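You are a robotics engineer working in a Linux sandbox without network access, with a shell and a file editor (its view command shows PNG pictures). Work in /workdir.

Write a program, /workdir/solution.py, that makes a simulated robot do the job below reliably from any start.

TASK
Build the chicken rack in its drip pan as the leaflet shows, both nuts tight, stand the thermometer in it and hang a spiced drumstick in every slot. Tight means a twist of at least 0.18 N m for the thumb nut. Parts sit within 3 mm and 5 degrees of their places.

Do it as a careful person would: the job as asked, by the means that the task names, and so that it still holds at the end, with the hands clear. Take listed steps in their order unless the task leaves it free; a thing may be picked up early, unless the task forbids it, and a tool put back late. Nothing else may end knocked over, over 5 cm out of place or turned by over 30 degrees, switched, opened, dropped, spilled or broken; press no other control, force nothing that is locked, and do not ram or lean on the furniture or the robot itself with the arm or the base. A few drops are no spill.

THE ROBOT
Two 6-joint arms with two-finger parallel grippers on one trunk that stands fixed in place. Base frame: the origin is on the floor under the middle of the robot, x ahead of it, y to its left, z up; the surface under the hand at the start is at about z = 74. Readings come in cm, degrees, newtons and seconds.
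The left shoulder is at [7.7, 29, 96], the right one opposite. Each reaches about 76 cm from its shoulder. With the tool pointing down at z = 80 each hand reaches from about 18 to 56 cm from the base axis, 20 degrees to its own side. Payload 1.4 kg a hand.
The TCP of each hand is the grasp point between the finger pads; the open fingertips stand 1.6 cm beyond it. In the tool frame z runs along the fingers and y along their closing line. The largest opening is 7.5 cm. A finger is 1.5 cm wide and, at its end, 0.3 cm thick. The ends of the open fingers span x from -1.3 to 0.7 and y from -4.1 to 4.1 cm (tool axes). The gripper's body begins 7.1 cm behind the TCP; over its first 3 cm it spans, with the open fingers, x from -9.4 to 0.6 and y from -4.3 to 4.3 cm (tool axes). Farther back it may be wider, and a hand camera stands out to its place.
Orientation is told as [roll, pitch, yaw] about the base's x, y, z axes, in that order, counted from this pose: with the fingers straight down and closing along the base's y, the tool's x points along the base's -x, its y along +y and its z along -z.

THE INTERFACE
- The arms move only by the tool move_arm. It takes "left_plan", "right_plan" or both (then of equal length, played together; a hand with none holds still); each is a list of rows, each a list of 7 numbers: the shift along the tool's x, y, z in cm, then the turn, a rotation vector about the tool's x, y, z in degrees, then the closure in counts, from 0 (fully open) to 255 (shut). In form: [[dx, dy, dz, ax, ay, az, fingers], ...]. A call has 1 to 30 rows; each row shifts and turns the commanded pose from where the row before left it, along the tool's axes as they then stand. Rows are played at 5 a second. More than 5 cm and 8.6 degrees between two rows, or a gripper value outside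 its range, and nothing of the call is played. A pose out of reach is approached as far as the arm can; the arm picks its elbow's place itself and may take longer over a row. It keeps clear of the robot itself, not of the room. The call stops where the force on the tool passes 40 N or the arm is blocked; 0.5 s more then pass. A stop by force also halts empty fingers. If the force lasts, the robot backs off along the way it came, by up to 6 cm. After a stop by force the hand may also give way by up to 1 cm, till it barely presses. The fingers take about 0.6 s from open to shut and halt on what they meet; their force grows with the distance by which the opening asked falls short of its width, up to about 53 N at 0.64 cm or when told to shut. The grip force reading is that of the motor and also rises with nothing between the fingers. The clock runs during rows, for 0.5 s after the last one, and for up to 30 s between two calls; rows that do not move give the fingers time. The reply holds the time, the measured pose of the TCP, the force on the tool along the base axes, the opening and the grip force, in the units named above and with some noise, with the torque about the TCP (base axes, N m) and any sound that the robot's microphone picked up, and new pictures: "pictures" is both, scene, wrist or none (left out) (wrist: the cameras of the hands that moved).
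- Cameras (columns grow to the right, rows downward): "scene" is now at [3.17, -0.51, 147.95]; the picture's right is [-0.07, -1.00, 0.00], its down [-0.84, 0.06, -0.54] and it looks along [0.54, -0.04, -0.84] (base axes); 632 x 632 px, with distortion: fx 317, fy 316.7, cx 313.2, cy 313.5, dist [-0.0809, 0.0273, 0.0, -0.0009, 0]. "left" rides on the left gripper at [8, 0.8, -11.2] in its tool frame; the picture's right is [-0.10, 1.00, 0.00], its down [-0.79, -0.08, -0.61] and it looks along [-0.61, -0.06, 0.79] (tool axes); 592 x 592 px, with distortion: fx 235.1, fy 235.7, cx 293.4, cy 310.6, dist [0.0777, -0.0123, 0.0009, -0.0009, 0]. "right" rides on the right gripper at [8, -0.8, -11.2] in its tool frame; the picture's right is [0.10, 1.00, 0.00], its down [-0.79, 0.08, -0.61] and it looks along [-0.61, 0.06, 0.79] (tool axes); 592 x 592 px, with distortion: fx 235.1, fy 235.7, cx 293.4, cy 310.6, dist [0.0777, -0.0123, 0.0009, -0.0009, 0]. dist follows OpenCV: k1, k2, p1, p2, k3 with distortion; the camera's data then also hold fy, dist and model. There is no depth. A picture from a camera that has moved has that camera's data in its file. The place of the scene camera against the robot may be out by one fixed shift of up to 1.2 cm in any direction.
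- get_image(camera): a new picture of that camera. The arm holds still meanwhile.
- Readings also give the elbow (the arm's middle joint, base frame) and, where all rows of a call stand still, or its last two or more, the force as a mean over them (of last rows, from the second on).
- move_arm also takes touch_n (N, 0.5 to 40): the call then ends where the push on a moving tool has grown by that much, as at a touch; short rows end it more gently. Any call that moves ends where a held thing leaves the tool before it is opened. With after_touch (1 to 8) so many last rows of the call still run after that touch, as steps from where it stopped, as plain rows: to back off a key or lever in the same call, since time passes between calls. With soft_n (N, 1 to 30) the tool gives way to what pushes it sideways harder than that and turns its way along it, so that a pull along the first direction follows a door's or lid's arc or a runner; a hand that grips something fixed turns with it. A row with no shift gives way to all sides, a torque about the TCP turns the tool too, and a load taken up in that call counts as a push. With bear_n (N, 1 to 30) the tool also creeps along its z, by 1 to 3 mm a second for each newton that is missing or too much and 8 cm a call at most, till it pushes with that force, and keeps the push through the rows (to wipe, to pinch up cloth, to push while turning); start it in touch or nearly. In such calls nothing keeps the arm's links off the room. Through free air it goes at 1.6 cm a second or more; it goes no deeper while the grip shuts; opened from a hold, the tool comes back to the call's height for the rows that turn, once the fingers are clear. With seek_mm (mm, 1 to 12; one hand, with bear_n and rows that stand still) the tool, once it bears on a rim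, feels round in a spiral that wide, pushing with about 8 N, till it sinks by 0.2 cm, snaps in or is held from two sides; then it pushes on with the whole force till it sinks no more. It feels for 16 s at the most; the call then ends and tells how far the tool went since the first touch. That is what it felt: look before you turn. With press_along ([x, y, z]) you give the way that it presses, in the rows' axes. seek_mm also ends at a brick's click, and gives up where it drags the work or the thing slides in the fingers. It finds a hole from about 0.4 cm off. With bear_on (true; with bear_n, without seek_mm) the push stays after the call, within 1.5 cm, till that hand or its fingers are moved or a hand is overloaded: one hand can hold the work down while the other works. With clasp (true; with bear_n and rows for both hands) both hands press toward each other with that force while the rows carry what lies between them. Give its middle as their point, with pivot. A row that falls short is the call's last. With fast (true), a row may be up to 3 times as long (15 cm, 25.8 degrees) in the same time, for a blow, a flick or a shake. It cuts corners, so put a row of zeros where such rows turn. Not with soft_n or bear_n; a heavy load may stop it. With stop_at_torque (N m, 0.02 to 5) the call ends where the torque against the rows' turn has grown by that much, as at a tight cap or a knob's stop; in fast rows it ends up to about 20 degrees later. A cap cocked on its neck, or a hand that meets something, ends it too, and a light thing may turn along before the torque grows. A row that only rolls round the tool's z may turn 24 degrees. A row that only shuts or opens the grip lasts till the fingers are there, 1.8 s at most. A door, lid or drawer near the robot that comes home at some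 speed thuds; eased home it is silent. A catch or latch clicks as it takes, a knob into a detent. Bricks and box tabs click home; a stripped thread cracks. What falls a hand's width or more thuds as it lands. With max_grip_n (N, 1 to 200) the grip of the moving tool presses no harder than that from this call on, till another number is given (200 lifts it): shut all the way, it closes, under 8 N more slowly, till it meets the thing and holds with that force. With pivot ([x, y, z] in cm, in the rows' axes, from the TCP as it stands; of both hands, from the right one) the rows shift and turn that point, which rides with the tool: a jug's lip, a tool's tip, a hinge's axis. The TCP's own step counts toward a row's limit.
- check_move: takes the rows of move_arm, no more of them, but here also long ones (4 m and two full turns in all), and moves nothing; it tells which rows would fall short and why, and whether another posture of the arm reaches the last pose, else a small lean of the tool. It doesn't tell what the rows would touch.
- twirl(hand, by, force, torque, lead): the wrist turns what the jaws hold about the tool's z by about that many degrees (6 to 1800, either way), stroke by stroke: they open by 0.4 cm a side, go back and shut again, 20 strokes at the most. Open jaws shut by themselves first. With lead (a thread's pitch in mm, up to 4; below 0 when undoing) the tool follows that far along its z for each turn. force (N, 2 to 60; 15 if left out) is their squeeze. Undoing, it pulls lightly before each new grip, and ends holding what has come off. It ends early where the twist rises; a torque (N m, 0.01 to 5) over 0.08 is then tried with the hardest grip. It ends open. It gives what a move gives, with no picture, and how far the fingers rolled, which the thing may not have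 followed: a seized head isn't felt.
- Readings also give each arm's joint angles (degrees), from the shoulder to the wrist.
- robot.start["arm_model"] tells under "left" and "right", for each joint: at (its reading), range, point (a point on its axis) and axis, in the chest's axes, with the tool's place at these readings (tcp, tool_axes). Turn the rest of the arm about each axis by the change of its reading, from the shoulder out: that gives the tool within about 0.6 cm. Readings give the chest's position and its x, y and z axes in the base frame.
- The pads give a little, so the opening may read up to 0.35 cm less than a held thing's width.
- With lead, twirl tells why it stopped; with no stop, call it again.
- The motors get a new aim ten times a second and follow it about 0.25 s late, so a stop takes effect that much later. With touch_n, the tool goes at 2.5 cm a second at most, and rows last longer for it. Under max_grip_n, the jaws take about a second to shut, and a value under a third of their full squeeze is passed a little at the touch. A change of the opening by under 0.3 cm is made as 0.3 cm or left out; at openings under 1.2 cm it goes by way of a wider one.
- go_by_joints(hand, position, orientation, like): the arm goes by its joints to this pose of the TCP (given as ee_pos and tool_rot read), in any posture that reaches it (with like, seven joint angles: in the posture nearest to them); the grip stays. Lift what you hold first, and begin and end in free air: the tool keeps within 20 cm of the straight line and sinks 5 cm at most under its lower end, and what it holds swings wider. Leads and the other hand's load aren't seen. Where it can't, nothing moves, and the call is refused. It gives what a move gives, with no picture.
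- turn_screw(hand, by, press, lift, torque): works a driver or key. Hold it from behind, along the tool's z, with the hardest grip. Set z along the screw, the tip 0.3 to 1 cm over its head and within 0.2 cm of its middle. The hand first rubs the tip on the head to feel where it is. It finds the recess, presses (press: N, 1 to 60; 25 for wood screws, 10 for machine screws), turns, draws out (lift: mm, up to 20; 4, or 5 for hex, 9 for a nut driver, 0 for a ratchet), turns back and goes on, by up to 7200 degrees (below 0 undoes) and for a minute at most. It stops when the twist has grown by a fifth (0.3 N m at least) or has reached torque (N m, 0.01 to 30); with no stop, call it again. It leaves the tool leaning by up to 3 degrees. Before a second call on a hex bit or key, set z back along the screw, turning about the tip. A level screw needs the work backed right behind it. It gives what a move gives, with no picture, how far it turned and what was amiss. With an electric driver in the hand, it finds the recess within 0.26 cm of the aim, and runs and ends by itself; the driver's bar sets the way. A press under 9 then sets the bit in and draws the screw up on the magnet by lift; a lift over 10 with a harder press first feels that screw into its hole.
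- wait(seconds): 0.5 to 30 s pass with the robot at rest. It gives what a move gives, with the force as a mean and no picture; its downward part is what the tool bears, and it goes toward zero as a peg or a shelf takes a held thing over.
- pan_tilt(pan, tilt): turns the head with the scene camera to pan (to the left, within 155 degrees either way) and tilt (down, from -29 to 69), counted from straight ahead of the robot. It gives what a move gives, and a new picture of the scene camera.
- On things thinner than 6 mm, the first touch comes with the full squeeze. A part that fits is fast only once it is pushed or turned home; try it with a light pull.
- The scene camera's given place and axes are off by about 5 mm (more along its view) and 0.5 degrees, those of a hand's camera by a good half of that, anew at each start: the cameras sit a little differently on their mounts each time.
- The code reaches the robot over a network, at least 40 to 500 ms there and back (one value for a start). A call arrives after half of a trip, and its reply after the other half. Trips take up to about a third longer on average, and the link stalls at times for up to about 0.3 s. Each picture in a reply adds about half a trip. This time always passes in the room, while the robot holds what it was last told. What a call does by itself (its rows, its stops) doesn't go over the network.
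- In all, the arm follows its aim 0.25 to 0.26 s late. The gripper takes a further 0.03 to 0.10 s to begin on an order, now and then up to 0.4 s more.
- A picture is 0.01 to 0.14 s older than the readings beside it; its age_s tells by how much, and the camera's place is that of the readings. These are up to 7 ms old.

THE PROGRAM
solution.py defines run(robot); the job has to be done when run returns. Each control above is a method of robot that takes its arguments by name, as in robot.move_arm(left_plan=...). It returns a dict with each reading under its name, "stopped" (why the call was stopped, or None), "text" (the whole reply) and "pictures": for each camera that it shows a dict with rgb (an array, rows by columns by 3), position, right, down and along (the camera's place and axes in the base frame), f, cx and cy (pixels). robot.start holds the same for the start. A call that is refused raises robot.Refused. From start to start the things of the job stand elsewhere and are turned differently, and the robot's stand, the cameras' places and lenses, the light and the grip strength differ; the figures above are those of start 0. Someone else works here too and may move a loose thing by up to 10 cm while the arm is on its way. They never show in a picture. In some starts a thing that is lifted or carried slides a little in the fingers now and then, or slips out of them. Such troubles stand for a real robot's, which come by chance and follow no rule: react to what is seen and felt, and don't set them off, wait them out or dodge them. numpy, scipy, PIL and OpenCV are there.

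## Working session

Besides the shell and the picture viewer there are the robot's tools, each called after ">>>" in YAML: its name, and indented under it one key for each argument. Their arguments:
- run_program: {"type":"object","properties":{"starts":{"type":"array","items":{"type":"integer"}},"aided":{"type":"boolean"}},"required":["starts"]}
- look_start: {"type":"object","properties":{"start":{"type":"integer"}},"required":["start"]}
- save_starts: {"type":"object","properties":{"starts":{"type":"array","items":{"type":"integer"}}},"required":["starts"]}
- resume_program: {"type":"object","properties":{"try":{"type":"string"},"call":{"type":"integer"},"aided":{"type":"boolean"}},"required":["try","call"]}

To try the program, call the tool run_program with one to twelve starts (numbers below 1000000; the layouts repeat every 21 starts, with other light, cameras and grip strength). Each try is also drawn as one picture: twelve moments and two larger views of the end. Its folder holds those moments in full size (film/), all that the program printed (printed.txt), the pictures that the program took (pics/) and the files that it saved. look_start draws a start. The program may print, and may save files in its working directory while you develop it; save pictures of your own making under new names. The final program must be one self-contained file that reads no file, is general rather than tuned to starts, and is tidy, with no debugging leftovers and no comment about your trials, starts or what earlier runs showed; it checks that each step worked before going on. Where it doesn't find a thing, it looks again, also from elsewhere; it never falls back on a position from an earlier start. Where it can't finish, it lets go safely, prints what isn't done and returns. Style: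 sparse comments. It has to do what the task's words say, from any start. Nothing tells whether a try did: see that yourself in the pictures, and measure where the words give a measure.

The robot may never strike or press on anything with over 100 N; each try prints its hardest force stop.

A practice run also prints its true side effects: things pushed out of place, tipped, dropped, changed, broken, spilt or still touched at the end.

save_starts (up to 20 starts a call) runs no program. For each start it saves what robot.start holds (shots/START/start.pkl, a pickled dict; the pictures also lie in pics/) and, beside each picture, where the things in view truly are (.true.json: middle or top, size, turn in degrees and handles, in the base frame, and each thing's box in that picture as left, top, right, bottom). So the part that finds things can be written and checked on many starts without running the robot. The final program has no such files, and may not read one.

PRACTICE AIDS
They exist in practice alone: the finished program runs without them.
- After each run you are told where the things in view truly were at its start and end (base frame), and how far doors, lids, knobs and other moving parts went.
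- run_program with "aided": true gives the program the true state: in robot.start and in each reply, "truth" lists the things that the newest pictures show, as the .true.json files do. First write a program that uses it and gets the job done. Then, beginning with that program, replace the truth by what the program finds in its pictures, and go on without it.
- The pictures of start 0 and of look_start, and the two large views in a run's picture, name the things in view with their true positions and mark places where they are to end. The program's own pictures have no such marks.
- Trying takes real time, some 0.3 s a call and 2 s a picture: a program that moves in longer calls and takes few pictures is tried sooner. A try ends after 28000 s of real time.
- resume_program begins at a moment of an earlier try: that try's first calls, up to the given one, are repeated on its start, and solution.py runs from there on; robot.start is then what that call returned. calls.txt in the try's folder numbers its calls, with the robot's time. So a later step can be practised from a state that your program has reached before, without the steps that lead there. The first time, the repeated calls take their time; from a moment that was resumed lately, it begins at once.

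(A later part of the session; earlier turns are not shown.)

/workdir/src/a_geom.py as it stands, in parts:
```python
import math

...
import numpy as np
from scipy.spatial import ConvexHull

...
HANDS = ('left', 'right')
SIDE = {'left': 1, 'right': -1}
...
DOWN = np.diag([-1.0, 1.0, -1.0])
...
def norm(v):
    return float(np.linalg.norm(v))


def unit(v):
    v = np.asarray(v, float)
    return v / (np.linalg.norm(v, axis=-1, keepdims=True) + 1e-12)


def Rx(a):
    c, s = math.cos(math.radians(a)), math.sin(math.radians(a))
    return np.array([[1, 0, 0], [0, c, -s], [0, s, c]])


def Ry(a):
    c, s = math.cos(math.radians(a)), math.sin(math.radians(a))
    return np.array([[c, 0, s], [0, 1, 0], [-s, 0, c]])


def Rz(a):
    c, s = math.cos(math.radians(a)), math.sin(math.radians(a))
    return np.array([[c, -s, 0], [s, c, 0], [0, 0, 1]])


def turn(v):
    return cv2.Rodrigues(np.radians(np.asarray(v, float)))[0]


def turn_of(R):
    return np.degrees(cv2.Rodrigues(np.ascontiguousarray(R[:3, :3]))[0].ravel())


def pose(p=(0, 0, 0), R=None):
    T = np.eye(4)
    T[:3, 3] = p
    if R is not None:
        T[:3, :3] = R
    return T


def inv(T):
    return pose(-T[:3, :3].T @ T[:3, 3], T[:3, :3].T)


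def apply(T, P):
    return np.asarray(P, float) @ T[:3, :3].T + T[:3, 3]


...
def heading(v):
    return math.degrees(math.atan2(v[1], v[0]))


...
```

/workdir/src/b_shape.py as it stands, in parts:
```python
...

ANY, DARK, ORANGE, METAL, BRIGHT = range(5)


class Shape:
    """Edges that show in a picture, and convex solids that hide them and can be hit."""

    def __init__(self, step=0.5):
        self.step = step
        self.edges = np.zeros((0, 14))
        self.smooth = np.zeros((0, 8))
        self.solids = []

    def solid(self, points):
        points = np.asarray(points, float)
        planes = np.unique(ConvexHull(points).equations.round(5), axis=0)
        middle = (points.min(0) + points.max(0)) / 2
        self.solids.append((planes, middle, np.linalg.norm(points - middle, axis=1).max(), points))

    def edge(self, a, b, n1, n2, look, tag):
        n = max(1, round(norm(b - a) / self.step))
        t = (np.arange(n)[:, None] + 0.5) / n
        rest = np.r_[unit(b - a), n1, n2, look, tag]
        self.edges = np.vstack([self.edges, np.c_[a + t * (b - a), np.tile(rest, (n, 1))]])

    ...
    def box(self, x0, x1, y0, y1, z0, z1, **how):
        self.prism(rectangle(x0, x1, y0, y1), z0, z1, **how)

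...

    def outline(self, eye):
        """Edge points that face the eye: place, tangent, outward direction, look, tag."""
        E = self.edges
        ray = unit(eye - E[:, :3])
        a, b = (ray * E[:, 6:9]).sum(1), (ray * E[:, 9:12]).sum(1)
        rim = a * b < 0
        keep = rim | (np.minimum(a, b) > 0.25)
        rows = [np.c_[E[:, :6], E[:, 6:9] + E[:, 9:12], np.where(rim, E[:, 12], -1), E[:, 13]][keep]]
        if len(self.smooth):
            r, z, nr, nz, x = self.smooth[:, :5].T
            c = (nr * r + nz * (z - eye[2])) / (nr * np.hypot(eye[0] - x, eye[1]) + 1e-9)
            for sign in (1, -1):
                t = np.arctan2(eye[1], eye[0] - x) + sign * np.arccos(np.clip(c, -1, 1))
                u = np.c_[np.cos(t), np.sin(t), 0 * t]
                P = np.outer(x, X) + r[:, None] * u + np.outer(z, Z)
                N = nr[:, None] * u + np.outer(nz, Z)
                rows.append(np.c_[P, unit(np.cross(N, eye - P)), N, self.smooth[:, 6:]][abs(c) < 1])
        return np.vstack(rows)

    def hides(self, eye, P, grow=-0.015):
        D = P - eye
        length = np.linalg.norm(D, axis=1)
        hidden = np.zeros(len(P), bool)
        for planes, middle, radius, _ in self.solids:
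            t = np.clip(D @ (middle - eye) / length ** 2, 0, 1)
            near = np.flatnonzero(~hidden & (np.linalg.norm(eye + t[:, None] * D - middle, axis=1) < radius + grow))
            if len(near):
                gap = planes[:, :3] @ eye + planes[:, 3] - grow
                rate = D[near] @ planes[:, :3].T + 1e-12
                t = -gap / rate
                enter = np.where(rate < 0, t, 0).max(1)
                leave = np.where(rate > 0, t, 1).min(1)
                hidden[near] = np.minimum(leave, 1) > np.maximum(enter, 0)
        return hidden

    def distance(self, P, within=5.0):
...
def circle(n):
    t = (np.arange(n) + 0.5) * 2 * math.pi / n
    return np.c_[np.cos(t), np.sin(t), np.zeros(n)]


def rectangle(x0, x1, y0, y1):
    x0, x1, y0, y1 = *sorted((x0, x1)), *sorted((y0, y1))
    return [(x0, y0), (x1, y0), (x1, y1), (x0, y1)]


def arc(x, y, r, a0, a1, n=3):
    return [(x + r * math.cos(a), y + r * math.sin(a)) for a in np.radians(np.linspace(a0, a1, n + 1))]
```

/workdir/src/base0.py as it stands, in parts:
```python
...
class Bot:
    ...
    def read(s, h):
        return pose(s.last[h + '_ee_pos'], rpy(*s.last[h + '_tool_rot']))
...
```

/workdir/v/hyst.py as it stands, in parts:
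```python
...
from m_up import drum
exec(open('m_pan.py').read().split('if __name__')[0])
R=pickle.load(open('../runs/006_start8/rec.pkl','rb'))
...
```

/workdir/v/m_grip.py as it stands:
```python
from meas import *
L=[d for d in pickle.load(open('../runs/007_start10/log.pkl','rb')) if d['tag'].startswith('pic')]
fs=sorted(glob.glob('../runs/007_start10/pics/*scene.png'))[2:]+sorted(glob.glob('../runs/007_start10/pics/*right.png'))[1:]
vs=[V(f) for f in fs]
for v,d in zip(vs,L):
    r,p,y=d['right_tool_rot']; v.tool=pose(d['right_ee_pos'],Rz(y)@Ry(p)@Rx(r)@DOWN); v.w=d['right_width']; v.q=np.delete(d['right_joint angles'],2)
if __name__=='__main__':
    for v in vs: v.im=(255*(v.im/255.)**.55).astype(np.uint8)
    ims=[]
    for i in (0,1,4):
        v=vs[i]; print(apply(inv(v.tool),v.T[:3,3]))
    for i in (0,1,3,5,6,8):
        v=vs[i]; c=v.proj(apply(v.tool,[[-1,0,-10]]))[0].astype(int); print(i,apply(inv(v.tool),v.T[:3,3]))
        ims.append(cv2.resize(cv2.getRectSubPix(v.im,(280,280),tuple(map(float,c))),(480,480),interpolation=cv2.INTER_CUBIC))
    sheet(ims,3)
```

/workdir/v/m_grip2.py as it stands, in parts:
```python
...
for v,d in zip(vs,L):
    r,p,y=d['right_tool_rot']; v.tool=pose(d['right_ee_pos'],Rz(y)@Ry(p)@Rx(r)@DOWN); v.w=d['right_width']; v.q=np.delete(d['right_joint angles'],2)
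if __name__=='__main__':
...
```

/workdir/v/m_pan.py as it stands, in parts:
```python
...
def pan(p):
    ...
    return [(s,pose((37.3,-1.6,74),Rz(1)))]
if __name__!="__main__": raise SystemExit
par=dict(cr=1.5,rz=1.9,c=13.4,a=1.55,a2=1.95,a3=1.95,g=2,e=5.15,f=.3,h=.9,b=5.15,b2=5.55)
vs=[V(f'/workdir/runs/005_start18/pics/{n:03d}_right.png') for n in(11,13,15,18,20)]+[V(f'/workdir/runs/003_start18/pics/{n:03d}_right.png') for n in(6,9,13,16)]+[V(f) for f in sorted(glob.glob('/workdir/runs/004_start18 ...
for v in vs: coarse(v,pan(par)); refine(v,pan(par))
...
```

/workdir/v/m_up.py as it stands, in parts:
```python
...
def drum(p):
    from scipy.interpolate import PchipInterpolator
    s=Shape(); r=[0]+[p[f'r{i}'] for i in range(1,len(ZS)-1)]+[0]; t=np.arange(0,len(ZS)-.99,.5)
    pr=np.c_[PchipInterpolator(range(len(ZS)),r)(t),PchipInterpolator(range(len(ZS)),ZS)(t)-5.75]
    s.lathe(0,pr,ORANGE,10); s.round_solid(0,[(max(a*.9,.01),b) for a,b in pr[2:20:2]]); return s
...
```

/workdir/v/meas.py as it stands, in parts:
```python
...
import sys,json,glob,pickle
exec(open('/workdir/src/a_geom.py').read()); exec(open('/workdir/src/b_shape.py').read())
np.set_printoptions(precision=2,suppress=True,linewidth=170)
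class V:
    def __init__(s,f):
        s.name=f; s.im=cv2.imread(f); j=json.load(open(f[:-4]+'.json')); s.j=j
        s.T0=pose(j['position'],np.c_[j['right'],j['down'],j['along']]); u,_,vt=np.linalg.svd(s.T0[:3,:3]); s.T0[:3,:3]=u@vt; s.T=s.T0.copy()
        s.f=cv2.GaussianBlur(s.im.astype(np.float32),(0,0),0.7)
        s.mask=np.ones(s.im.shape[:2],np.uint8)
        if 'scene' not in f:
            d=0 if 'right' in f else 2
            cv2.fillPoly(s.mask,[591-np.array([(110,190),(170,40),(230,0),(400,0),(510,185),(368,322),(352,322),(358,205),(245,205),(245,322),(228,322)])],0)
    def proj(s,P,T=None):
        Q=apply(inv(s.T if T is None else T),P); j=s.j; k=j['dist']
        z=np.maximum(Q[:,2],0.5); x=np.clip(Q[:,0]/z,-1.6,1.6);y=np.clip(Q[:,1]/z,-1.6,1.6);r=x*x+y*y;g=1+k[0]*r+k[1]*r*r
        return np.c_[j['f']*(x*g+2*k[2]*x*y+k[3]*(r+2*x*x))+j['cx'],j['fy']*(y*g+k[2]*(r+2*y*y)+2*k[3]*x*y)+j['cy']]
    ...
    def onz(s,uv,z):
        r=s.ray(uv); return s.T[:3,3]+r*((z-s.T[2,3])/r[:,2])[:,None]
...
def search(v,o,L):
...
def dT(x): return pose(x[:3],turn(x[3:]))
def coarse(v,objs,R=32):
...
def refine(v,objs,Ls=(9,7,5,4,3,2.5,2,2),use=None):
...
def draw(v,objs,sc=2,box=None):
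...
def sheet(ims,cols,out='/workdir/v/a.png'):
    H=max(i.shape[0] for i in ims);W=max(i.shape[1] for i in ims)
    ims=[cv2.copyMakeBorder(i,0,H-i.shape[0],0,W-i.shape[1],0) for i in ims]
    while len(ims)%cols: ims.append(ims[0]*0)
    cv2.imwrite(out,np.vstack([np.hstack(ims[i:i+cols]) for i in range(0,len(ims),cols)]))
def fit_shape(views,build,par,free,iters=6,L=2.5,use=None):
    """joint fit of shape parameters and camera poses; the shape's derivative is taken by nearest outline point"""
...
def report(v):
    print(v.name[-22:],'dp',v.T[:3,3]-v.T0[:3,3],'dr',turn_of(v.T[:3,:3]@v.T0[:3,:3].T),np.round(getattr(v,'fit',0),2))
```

View /workdir/v/a.png

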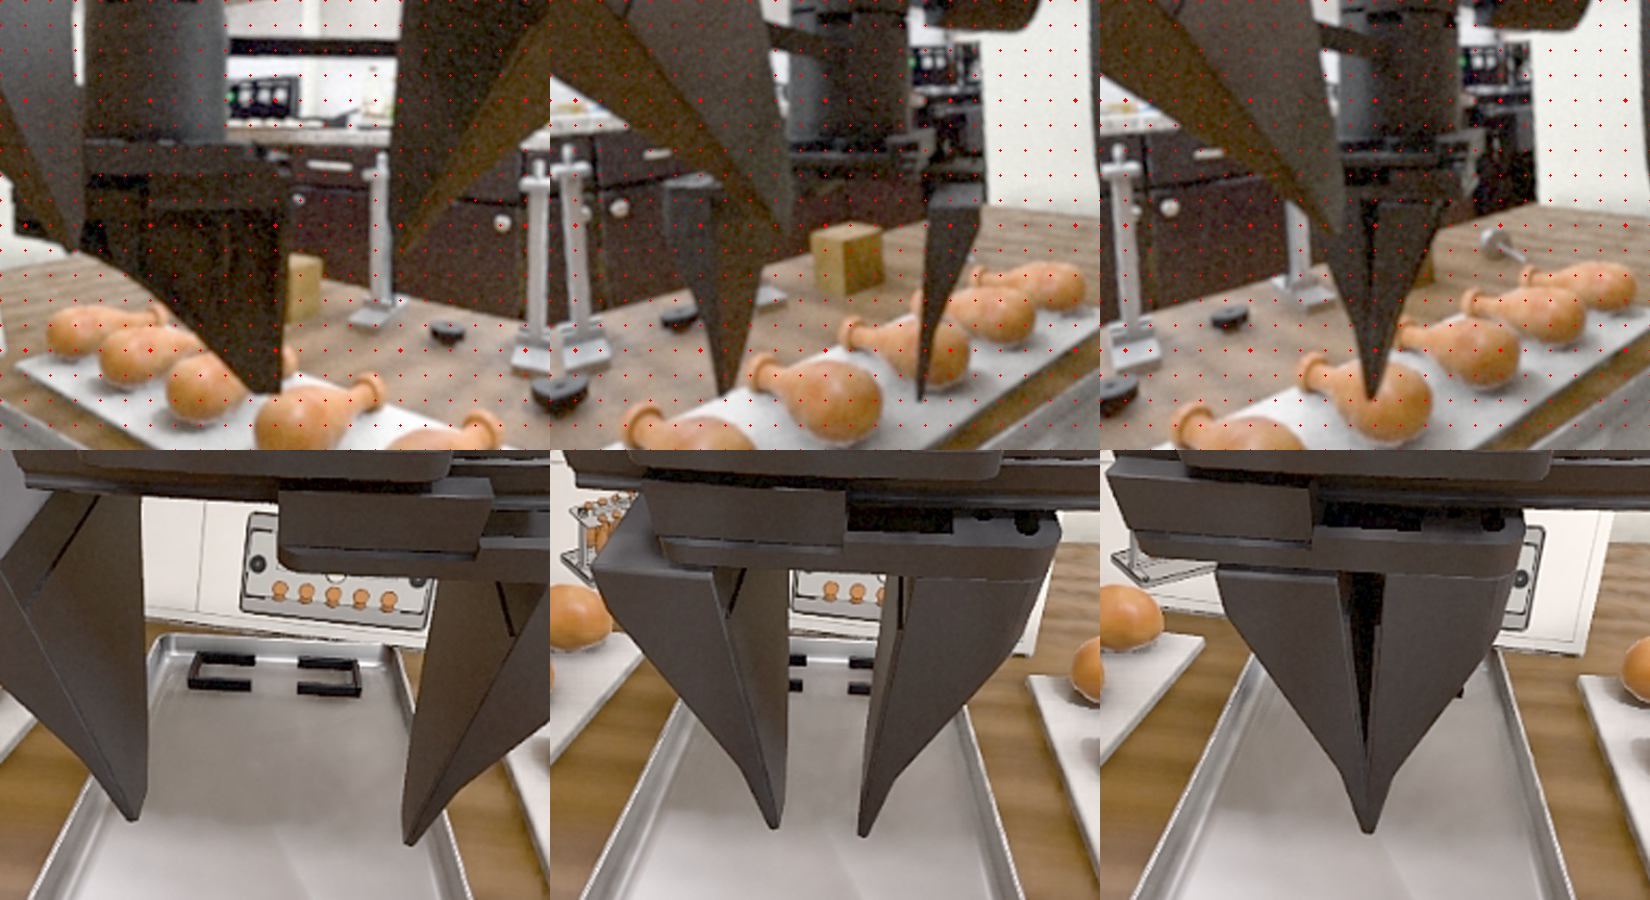

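```bash
cd /workdir/v
cat > m_fing.py <<'E'
from meas import *
import m_grip
from scipy.optimize import least_squares
vs=[]
for s in range(20):
    d=pickle.load(open(f'../shots/{s}/start.pkl','rb'))
    for h in HANDS:
        v=V(f'../shots/{s}/pics/000_{h}.png'); v.im=d['pictures'][h]['rgb'][...,::-1].copy(); v.f=cv2.GaussianBlur(v.im.astype(np.float32),(0,0),.7)
        r,p,y=d[h+'_tool_rot']; v.tool=pose(d[h+'_ee_pos'],Rz(y)@Ry(p)@Rx(r)@DOWN); v.w=7.5; v.h=h; v.k=len(vs); vs.append(v)
for v,g in zip(m_grip.vs[9:14],(0,60,120,180,220)): v.h='right'; v.k=21; v.w=7.5*(1-g/255); vs.append(v)
M={h:np.mean([inv(v.tool)@v.T0 for v in vs if v.h==h],0) for h in HANDS}
for h in HANDS: print(h,M[h].round(4).tolist(),np.std([(inv(v.tool)@v.T0)[:3,3] for v in vs if v.h==h],0))
print([ (inv(v.tool)@v.T0)[:3,3] for v in vs[-5:]])
for v in vs: v.T0=M[v.h].copy(); v.T=v.T0.copy(); v.mask[:]=1
names='xa t0 xc t1 zc xd t2 xe y0 yf xf za'.split()
p0=np.array([.45,.2,.5,.65,-1,.6,2.7,-.6,0,.4,-8.5,1.6]); sp=np.array([.1,.1,.15,.2,.5,.1,.3,.15,.1,.3,.7,.01])
def pts(p,w):
    xa,t0,xc,t1,zc,xd,t2,xe,y0,yf,xf,za=p; out=[]
    for g in(1,-1):
        for a,b,n,N in[((xa,t0,za),(xc,t1,zc),10,(0,1,0)),((xc,t1,zc),(xd,t2,-5),14,(0,1,0)),((xe,y0,za),(xf,yf,-5.5),24,(0,-1,0)),((xa,y0,za),(xa,t0,za),3,(0,0,1))]:
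            a,b=np.array(a),np.array(b); t=(np.arange(n)[:,None]+.5)/n*(.75 if n==24 else 1)
            P=(a+t*(b-a)+[0,w/2,0])*[1,g,1]; out.append(np.c_[P,np.tile(np.r_[unit(b-a)*[1,g,1],np.array(N)*[1,g,1],DARK,0],(n,1))])
    return np.vstack(out)
C=np.zeros((40,6)); p=p0.copy(); sc=np.array([.2,.2,.2,.25,.25,.25])
for L in(10,8,6,5,4,3,2,2,1.5):
    H=np.diag(np.r_[1/sp**2,np.tile(1/sc**2,40)]); g=np.r_[(p-p0)/sp**2,(C/sc**2).ravel()]; R=[]
    for v in vs:
        v.T=v.T0@dT(C[v.k]); q,n,w,e=search(v,pts(p,v.w),L)
        f=lambda x:((v.proj(pts(p+x[:12],v.w)[:,:3],v.T0@dT(C[v.k]+x[12:]))-q)*n).sum(1)
        r=f(np.zeros(18)); J=np.array([(f(x*1e-3)-r)*1e3 for x in np.eye(18)]).T; W=w/(1+(r/(L/2.5))**2)**2/(L/2)**2; i=np.r_[:12,12+6*v.k:18+6*v.k]
        H[np.ix_(i,i)]+=J.T@(W[:,None]*J); g[i]+=J.T@(W*r); R.append(np.mean(abs(r)<.7))
    d=-np.linalg.solve(H,g); p+=d[:12]; C+=d[12:].reshape(40,6)
print(dict(zip(names,p.round(3).tolist()))); print(np.sqrt(np.diag(np.linalg.inv(H)))[:18]); print(C[::2].mean(0),C[1::2].mean(0),C.std(0),abs(C).max(0)); print(np.array(R))
print(p.round(3))
for i in (1,3,4):
    pass
E
python3 m_fing.py
```

```text
left [[-0.0974, -0.7872, -0.609, 8.0018], [0.9952, -0.077, -0.0597, 0.7863], [0.0001, -0.6119, 0.7909, -11.071], [0.0, 0.0, 0.0, 1.0]] [0.06 0.06 0.02]
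right [[0.0982, -0.787, -0.609, 8.0203], [0.9952, 0.0777, 0.0601, -0.7709], [0.0, -0.612, 0.7909, -11.1346], [0.0, 0.0, 0.0, 1.0]] [0.06 0.04 0.02]
[array([  8.07,  -0.73, -11.13]), array([  8.07,  -0.74, -11.13]), array([  8.07,  -0.75, -11.13]), array([  8.07,  -0.76, -11.13]), array([  8.08,  -0.73, -11.16])]
{'xa': 0.567, 't0': 0.277, 'xc': 0.615, 't1': 0.736, 'zc': -1.119, 'xd': 0.648, 't2': 2.321, 'xe': -0.598, 'y0': -0.027, 'yf': 0.3, 'xf': -6.774, 'za': 1.599}
[0.03 0.01 0.03 0.01 0.04 0.04 0.03 0.07 0.01 0.02 0.09 0.01 0.06 0.05 0.05 0.17 0.21 0.14]
[ 0.03  0.05  0.01 -0.05  0.04 -0.01] [-0.05 -0.04  0.04  0.04  0.04  0.07] [0.15 0.21 0.29 0.12 0.1  0.11] [0.33 0.38 0.74 0.34 0.27 0.29]
[0.88 0.83 0.95 0.79 0.54 0.73 0.94 0.93 0.87 0.69 0.81 0.87 0.82 0.72 0.9  0.8  0.93 0.74 0.97 0.93 0.6  0.89 0.93 0.91 0.96 0.87 0.95 0.82 0.9  0.67 0.91 0.78 0.83
 0.75 0.94 0.84 0.95 0.71 0.92 0.77 0.9  0.89 0.9  0.94 0.88]
[ 0.57  0.28  0.61  0.74 -1.12  0.65  2.32 -0.6  -0.03  0.3  -6.77  1.6 ]
```

```bash
cd /workdir/v; cp ../src/b_shape.py old_shape.py; sed -i 's#/workdir/src/b_shape.py#/workdir/v/old_shape.py#' meas.py
cat > m_room.py <<'E'
from meas import *
from m_up import drum
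exec(open('m_pan.py').read().split('if __name__')[0])
par,_=pickle.load(open('up.pkl','rb')); d=drum(par)
p=pan(dict(cr=1.15,rz=1.9,c=13.42,a=1.47,a2=1.82,a3=1.8,g=1.47,e=5.42,f=.32,h=1,b=5.08,b2=5.44))
L=pickle.load(open('../runs/003_start18/log.pkl','rb'))
objs=p+[(d,pose(t['centre'],Rz(t['yaw'])@Rx(96))) for t in L[0]['truth'] if 'drum' in t['name']]
vs=[V(f'/workdir/runs/003_start18/pics/{n:03d}_right.png') for n in(6,9,11,13,16)]+[V(f'/workdir/runs/005_start18/pics/{n:03d}_right.png') for n in(11,24,26)]
for v in vs: coarse(v,objs); refine(v,objs)
v=vs[1]; u=lambda x,y:[591-x/.8,591-y/.8]
c=v.onz([u(163,310),u(453,331)],74.2); print(c)
def leaf(p):
    s=Shape(.5); s.box(0,p['H'],-p['W'],p['W'],-.01,0,look=ANY,tag=20)
    return objs+[(s,pose((p['x'],p['y'],74+p['z']),Rz(p['a']*10)@Ry(-p['t']*10)))]
par=dict(x=c[:,0].mean(),y=c[:,1].mean(),z=.2,W=abs(c[0,1]-c[1,1])/2,a=0,t=6.,H=29.7)
use=lambda o:(o[:,9]>=0)&(o[:,10]!=21)|(o[:,10]==20)
fit_shape(vs,leaf,par,list(par),8,12,use);fit_shape(vs,leaf,par,list(par),8,4,use)
ims=[draw(vs[i],leaf(par),400,(296,296,296)) for i in(3,6)]
sv=V('/workdir/runs/003_start18/pics/004_scene.png'); coarse(sv,objs,8); refine(sv,leaf(par),(4,3,2,2),use); report(sv)
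def top(v,z):
    xs,ys=np.meshgrid(np.arange(70,-70,-.35),np.arange(130,-10,-.35)); uv=v.proj(np.c_[ys.ravel(),xs.ravel(),np.full(xs.size,z)]).astype(np.float32).reshape(*xs.shape,2)
    im=cv2.remap(v.im,uv,None,cv2.INTER_CUBIC)
    for x in range(0,130,10):
        for y in range(-60,70,10): cv2.circle(im,(round((70-y)/.35),round((130-x)/.35)),2 if x%50==0 and y%50==0 else 1,(0,0,255),-1)
    return im
ims+=[top(sv,74),top(sv,90)]
for s in (9,3,10,4):
    v=V(f'../shots/{s}/pics/000_scene.png'); v.im=pickle.load(open(f'../shots/{s}/start.pkl','rb'))['pictures']['scene']['rgb'][...,::-1].copy(); ims.append(top(v,74))
sheet(ims,4)
E
python3 m_room.py
```

```text
[[ 59.2    9.06  74.2 ]
 [ 61.53 -33.39  74.2 ]]
{'x': (59.962, 0.023), 'y': (-11.92, 0.013), 'z': (0.436, 0.031), 'W': (21.025, 0.023), 'a': (0.302, 0.003), 't': (6.003, 0.008), 'H': (29.961, 0.033)}
{'x': (59.959, 0.025), 'y': (-11.946, 0.013), 'z': (0.451, 0.033), 'W': (21.018, 0.024), 'a': (0.303, 0.003), 't': (6.0, 0.008), 'H': (30.065, 0.035)}
t18/pics/004_scene.png dp [ 0.05 -0.3   0.58] dr [-0.25 -0.05 -0.21] [   0.93 1474.  ]
```

View /workdir/v/a.png

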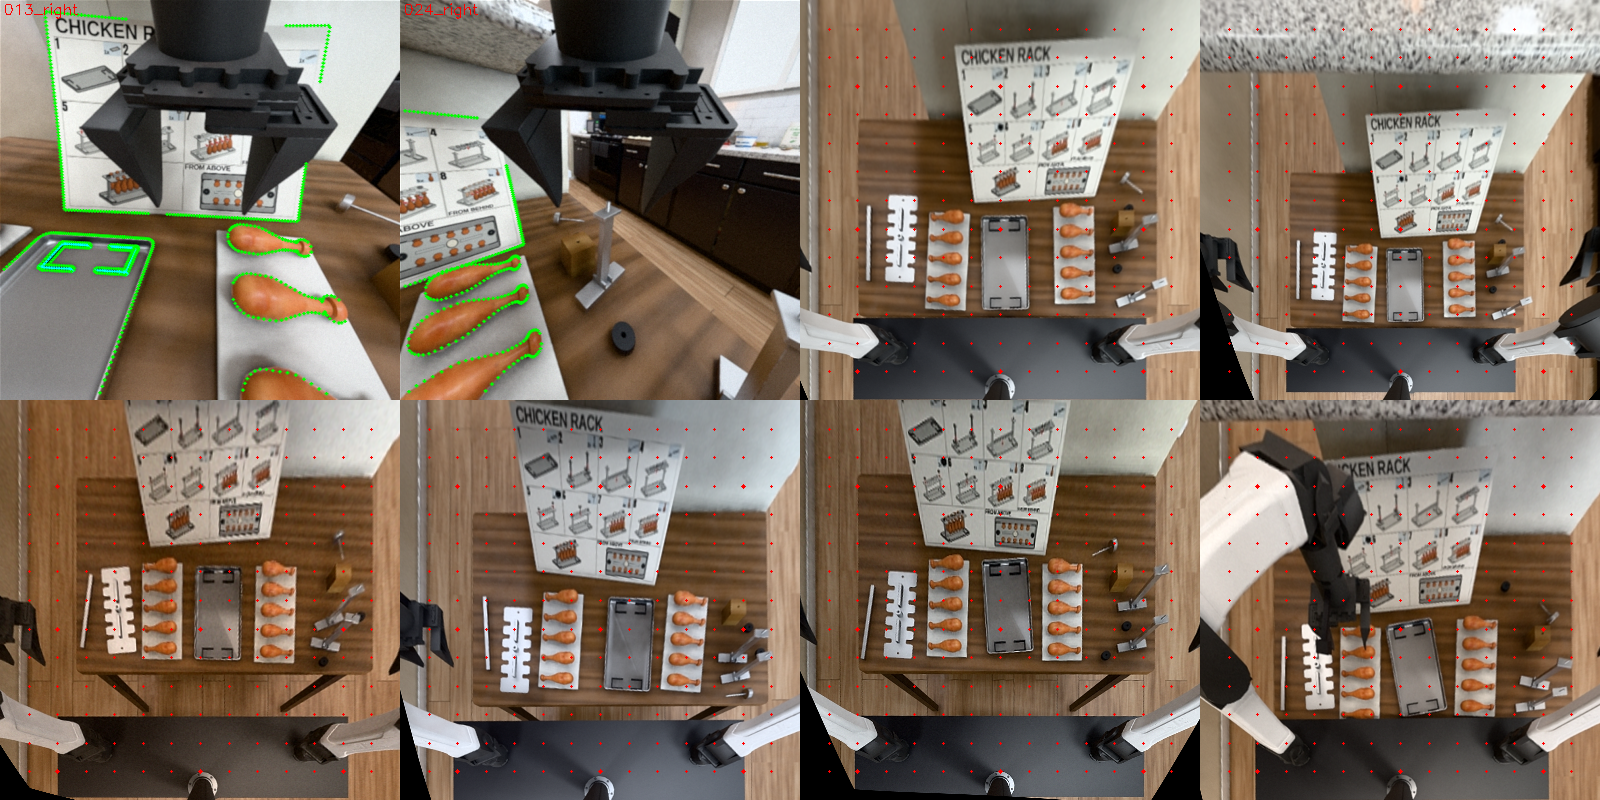

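```bash
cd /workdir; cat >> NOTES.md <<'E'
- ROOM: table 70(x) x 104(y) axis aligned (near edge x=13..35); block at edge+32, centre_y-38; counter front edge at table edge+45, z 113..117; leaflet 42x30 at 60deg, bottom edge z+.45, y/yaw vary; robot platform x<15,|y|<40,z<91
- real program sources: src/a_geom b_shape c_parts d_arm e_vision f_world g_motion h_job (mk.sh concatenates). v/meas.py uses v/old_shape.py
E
python3 - <<'E'
s=open('/workdir/src/b_shape.py').read()
s=s.replace("ANY, DARK, ORANGE, METAL, BRIGHT = range(5)\n","ANY, DARK, ORANGE, METAL, BRIGHT = range(5)\nRIM, FACE = range(2)\n")
a=s.index("    def edge(self"); b=s.index("    def hides")
s=s[:a]+'''    def edge(self, a, b, n1, n2, look, shows):
        """An edge between two faces; it shows on the RIM of the body, or when the second FACE does."""
        a, b = np.asarray(a, float), np.asarray(b, float)
        n = max(1, round(norm(b - a) / self.step))
        t = (np.arange(n)[:, None] + 0.5) / n
        rest = np.r_[(b - a) / n, n1, n2, look, shows]
        self.edges = np.vstack([self.edges, np.c_[a + t * (b - a), np.tile(rest, (n, 1))]])

    def face(self, outline, z, up, look, shows=FACE):
        """A level face whose outline runs anticlockwise."""
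        P = np.c_[np.asarray(outline, float), np.full(len(outline), z)]
        for a, b in zip(P, np.roll(P, -1, 0)):
            self.edge(a, b, unit(np.cross(b - a, Z)), up * Z, look, shows)

    def corners(self, outline, z0, z1, look):
        P = np.c_[np.asarray(outline, float), np.zeros(len(outline))]
        N = unit(np.cross(np.roll(P, -1, 0) - P, Z))
        for i, p in enumerate(P):
            self.edge(p + z0 * Z, p + z1 * Z, N[i - 1], N[i], look, RIM)

    def block(self, x0, x1, y0, y1, z0, z1):
        self.solid([(x, y, z) for x in (x0, x1) for y in (y0, y1) for z in (z0, z1)])

    def plate(self, x0, x1, y0, y1, z0, z1, look=METAL):
        """A box whose sides mirror the ground, so that only its level faces show."""
        self.face(rectangle(x0, x1, y0, y1), z1, 1, look)
        self.face(rectangle(x0, x1, y0, y1), z0, -1, look)
        self.block(x0, x1, y0, y1, z0, z1)

    def box(self, x0, x1, y0, y1, z0, z1, look):
        self.face(rectangle(x0, x1, y0, y1), z1, 1, look, RIM)
        self.face(rectangle(x0, x1, y0, y1), z0, -1, look, RIM)
        self.corners(rectangle(x0, x1, y0, y1), z0, z1, look)
        self.block(x0, x1, y0, y1, z0, z1)

    def ring(self, x, r, z, out, up, look, shows=FACE):
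        n = max(14, round(6.3 * r / self.step))
        u = circle(n)
        rest = np.tile(np.r_[up * Z, look, shows], (n, 1))
        self.edges = np.vstack([self.edges, np.c_[x * X + r * u + z * Z, np.cross(Z, u) * 6.3 * r / n, out * u, rest]])

    def lathe(self, profile, look):
        """A smooth surface about the z axis, from (radius, z) pairs with z rising."""
        p = np.asarray(profile, float)
        d = np.diff(p, axis=0)
        rows = np.c_[(p[1:] + p[:-1]) / 2, unit(d)[:, ::-1] * [1, -1], np.hypot(*d.T), np.full(len(d), look)]
        self.smooth = np.vstack([self.smooth, rows])

    def round_solid(self, profile, sides=12):
        self.solid(np.vstack([r * circle(sides) + z * Z for r, z in profile]))

    def cylinder(self, r, z0, z1, look, shows=FACE):
        self.ring(0, r, z1, 1, 1, look, shows)
        self.ring(0, r, z0, 1, -1, look, shows)
        self.lathe([(r, z) for z in np.linspace(z0, z1, 2 + round((z1 - z0) / 0.3))], look)
        self.round_solid([(r, z0), (r, z1)])

    def outline(self, eye):
        """Edge points that face the eye: place, piece of edge, outward direction, look."""
        E = self.edges
        ray = unit(eye - E[:, :3])
        a, b = (ray * E[:, 6:9]).sum(1), (ray * E[:, 9:12]).sum(1)
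        rim = a * b < 0
        keep = np.where(E[:, 13] == FACE, b > 0.04, rim)
        rows = [np.c_[E[:, :6], E[:, 6:9] + rim[:, None] * E[:, 9:12], E[:, 12]][keep]]
        r, z, nr, nz, length, look = self.smooth.T
        c = (nr * r + nz * (z - eye[2])) / (nr * math.hypot(eye[0], eye[1]) + 1e-9)
        for sign in (1, -1) if len(r) else ():
            t = math.atan2(eye[1], eye[0]) + sign * np.arccos(np.clip(c, -1, 1))
            u = np.c_[np.cos(t), np.sin(t), 0 * t]
            P = r[:, None] * u + np.outer(z, Z)
            N = nr[:, None] * u + np.outer(nz, Z)
            rows.append(np.c_[P, unit(np.cross(N, eye - P)) * length[:, None], N, look][abs(c) < 1])
        return np.vstack(rows)

'''+s[b:]
s=s.replace("self.smooth = np.zeros((0, 8))\n        self.solids = []","self.smooth = np.zeros((0, 6))\n        self.solids = []\n        self.balls = np.zeros((0, 4))")
s=s.replace("def __init__(self, step=0.5):\n        self.step = step","def __init__(self, step=0.4, rough=0.015):\n        self.step = step\n        self.rough = rough")
s=s.replace('"""Edges that show in a picture, and convex solids that hide them and can be hit."""','"""Edges that show in a picture, convex solids that hide them or can be hit, and balls that can hit."""')
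s=s.replace("    def outline(self, eye):",'''    def beads(self, a, b, count, r):
        self.balls = np.vstack([self.balls, np.c_[np.linspace(a, b, count), np.full(count, r)]])

    def outline(self, eye):''')
open('/workdir/src/b_shape.py','w').write(s)
E
cat > src/c_parts.py <<'E'

# ---------------------------------------------------------------- the parts

SPAN = 13.4
FLOOR = 0.35
FOOT = 1.2
SHOULDER = 14.8
STUD_TOP = 16.4
PLATE = 0.3
SLOTS = [4.6 * k for k in range(-2, 3)]
SLOT_END = 2.5
BOARD = 0.6
KNOB = 4.95
DRUM_PROFILE = np.array([
    (0, 0), (.73, .12), (1.2, .45), (1.63, 1), (1.87, 1.8), (1.92, 2.8), (1.88, 4), (1.67, 5), (1.32, 6), (.99, 7),
    (.69, 8), (.62, 8.8), (.62, 9.6), (.68, 10.15), (1.02, 10.3), (1.13, 10.6), (1.05, 11), (.7, 11.35), (0, 11.5),
]) - [0, 5.75]


def mirrored(half):
    return half + [(-x, -y) for x, y in half]


def pan_shape():
    s = Shape()
    s.face(mirrored(arc(14.85, 6.85, 1.15, 0, 90) + arc(-14.85, 6.85, 1.15, 90, 180)), 1.9, 1, METAL)
    s.block(-15.8, 15.8, -7.8, 7.8, 0, FLOOR - 0.05)
    for a in (1, -1):
        s.block(a * 15.6, a * 15.9, -7.3, 7.3, 0, 1.93)
        s.block(-15.3, 15.3, a * 7.6, a * 7.9, 0, 1.93)
        for b in (1, -1):
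            s.box(a * SPAN - 1.8, a * SPAN + 1.8, b * 5.08, b * 5.44, FLOOR, 1.0, DARK)
            for c in (1, -1):
                s.box(a * SPAN + c * 1.48, a * SPAN + c * 1.82, b * 1.48, b * 5.42, FLOOR, 1.0, DARK)
    inside = s.distance(s.edges[:, :3] + 0.1 * s.edges[:, 6:9] - 0.1 * s.edges[:, 11:12] * Z) < 0
    by_wall = (s.edges[:, 12] == DARK) & (abs(s.edges[:, 0]) > SPAN + 1.75)
    s.edges = s.edges[~inside & ~by_wall]
    return s


def upright_shape():
    s = Shape(0.3)
    s.plate(-1.4, 1.4, -5, 5, 0, FOOT)
    s.plate(-1.1, 1.1, -2, 2, SHOULDER - 0.4, SHOULDER)
    s.corners(rectangle(-0.5, 0.5, -1.1, 1.1), 2.2, SHOULDER - 0.4, METAL)
    s.block(-0.5, 0.5, -1.1, 1.1, FOOT, SHOULDER - 0.4)
    s.cylinder(0.25, SHOULDER, STUD_TOP, ANY)
    s.beads((0, 0, 15.2), (0, 0, 16.1), 2, 0.3)
    for a in (1, -1):
        for b in (1, -1):
            s.plate(a * 0.5, a * 1.4, b * 0.7, b * 1.1, FOOT, 2.2, ANY)
        s.beads((a * 0.85, -4.5, 0.6), (a * 0.85, 4.5, 0.6), 9, 0.6)
        s.beads((0, a * 0.6, 2), (0, a * 0.6, 14), 10, 0.6)
        s.beads((a * 0.8, -1.7, 14.6), (a * 0.8, 1.7, 14.6), 3, 0.3)
    return s


def brace_shape():
    s = Shape(0.3)
    s.plate(-12.85, 12.85, -0.6, 0.6, -0.6, 0.6)
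    s.beads((-12.25, 0, 0), (12.25, 0, 0), 25, 0.6)
    return s


def rail_shape():
    s = Shape(0.3)
    half = arc(14.2, 4.2, 0.8, 0, 90)
    for x in SLOTS[::-1]:
        half += [(x + 1.2, 5), (x + 0.79, 4.3)] + arc(x + 0.3, SLOT_END + 0.5, 0.49, 0, -90)
        half += arc(x - 0.3, SLOT_END + 0.5, 0.49, -90, -180) + [(x - 0.79, 4.3), (x - 1.2, 5)]
    half += arc(-14.2, 4.2, 0.8, 90, 180)
    ends = [-15] + [x + d for x in SLOTS for d in (-0.85, 0.85)] + [15]
    for x0, x1 in zip(ends[::2], ends[1::2]):
        tooth = rectangle(x0, x1, -4.2, 4.2) + rectangle(x0 + 0.7, x1 - 0.7, -5, 5)
        s.solid([(x, y, z) for x, y in tooth for z in (0, PLATE)])
    s.block(-11, 11, -SLOT_END, SLOT_END, 0, PLATE)
    s.cylinder(1.0, PLATE, 2.0, ANY)
    for z, up in ((PLATE, 1), (0, -1)):
        s.face(mirrored(half), z, up, METAL)
        for a in (1, -1):
            s.ring(a * SPAN, 0.35, z, -1, up, METAL)
    for a in (1, -1):
        s.plate(a * 2, a * 10, -0.4, 0.4, PLATE, 1.7, ANY)
    for y in (-4.8, -2.4, 0, 2.4, 4.8):
        s.beads((-14.8, y, 0.2), (14.8, y, 0.2), 16, 0.2)
    return s


def nut_shape():
    s = Shape(0.25)
    s.cylinder(1.5, 0.9, 1.8, DARK, RIM)
    s.cylinder(0.7, 0, 0.9, DARK, RIM)
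    s.beads((0, 0, 0.6), (0, 0, 0.6), 1, 0.6)
    s.balls = np.vstack([s.balls, np.c_[1.05 * circle(8) + 1.35 * Z, np.full(8, 0.45)]])
    return s


def thermometer_shape():
    s = Shape(0.3)
    s.cylinder(1.8, 2.95, 4.15, METAL, RIM)
    s.lathe([(0.17, z) for z in np.linspace(-3.7, 2.9, 18)], METAL)
    s.round_solid([(0.15, -4.15), (0.15, 2.95)], 6)
    s.beads((0, 0, -4), (0, 0, 2), 8, 0.17)
    s.balls = np.vstack([s.balls, np.c_[1.2 * circle(8) + 3.55 * Z, np.full(8, 0.6)]])
    return s


def drumstick_shape():
    s = Shape(rough=0.1)
    n = len(DRUM_PROFILE)
    s.lathe(np.c_[tuple(np.interp(np.arange(0, n - 0.9, 0.5), range(n), v) for v in DRUM_PROFILE.T)], ORANGE)
    for part in ([1, 3, 4, 6, 7, 10], [10, 13], [14, 15, 16, 17]):
        s.round_solid(DRUM_PROFILE[part] * [0.9 if len(part) == 2 else 0.97, 1], 8)
    for z, r in ((-3.9, 1.9), (-1.9, 1.9), (0, 1.4), (1.4, 1.0), (2.6, 0.65), (3.7, 0.62)):
        s.beads((0, 0, z), (0, 0, z), 1, r)
    s.balls = np.vstack([s.balls, np.c_[0.65 * circle(6) + 5.0 * Z, np.full(6, 0.5)]])
    return s


def board_shape():
    s = Shape(0.7, 0.04)
    s.plate(-17.5, 17.5, -7, 7, 0, BOARD, BRIGHT)
    return s


def block_shape():
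    s = Shape(0.5, 0.03)
    s.box(-2.5, 2.5, -2.5, 2.5, 0, 5.5, ANY)
    return s


def leaflet_shape():
    s = Shape(1.0, 0.06)
    up, front = Ry(-60) @ X, Ry(-60) @ Z
    a, b = np.array([0, 21, 0.45]), np.array([0, -21, 0.45])
    s.edge(a, b, -up, front, BRIGHT, FACE)
    s.edge(a, a + 30 * up, Y, front, BRIGHT, FACE)
    s.edge(b, b + 30 * up, -Y, front, BRIGHT, FACE)
    s.solid([p + d for p in (a, b) for d in (0 * X, 30 * up, 16 * X)])
    return s


def table_shape():
    """The table top, with the counter that overhangs its far side."""
    s = Shape(1.5, 0.3)
    s.face(rectangle(-35, 35, -52, 52), 0, 1, ANY)
    s.edges = s.edges[(abs(s.edges[:, 0]) < 32) | (abs(s.edges[:, 1]) < 49)]
    s.block(-35, 35, -52, 52, -3, 0)
    s.block(9, 60, -80, 80, 38, 45)
    return s


def stand_shape():
    s = Shape()
    s.block(-15, 15.3, -40.3, 40.3, 70, 91)
    s.block(-4, 4, -4, 4, 90, 160)
    return s


SHAPES = {'pan': pan_shape(), 'upright': upright_shape(), 'brace': brace_shape(), 'rail': rail_shape(),
          'nut': nut_shape(), 'thermometer': thermometer_shape(), 'drumstick': drumstick_shape(),
          'board': board_shape(), 'block': block_shape(), 'leaflet': leaflet_shape(), 'table': table_shape()}
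STAND = stand_shape()

E
cat > src/d_arm.py <<'E'

# ---------------------------------------------------------------- the arms

UPPER, FORE, WRIST, BEND = 26.4, 25.22, 7.4, 13.77
TCP = np.array([4.4, 0, 16.65])
LIMITS = np.array([(-110, 110), (-45, 110), (24, 149), (-85, 85), (10, 170), (-115, 115)], float)
OPEN = 7.5
TIP = 1.6


def shoulder(hand):
    return np.array([6, 30 * SIDE[hand], 96.0])


def chain(hand, q):
    """The tool's pose, and a point on each joint's axis with its direction."""
    s = SIDE[hand]
    A = Rz(-s * q[0])
    B = A @ Ry(q[1] + q[2] + q[3] - 180)
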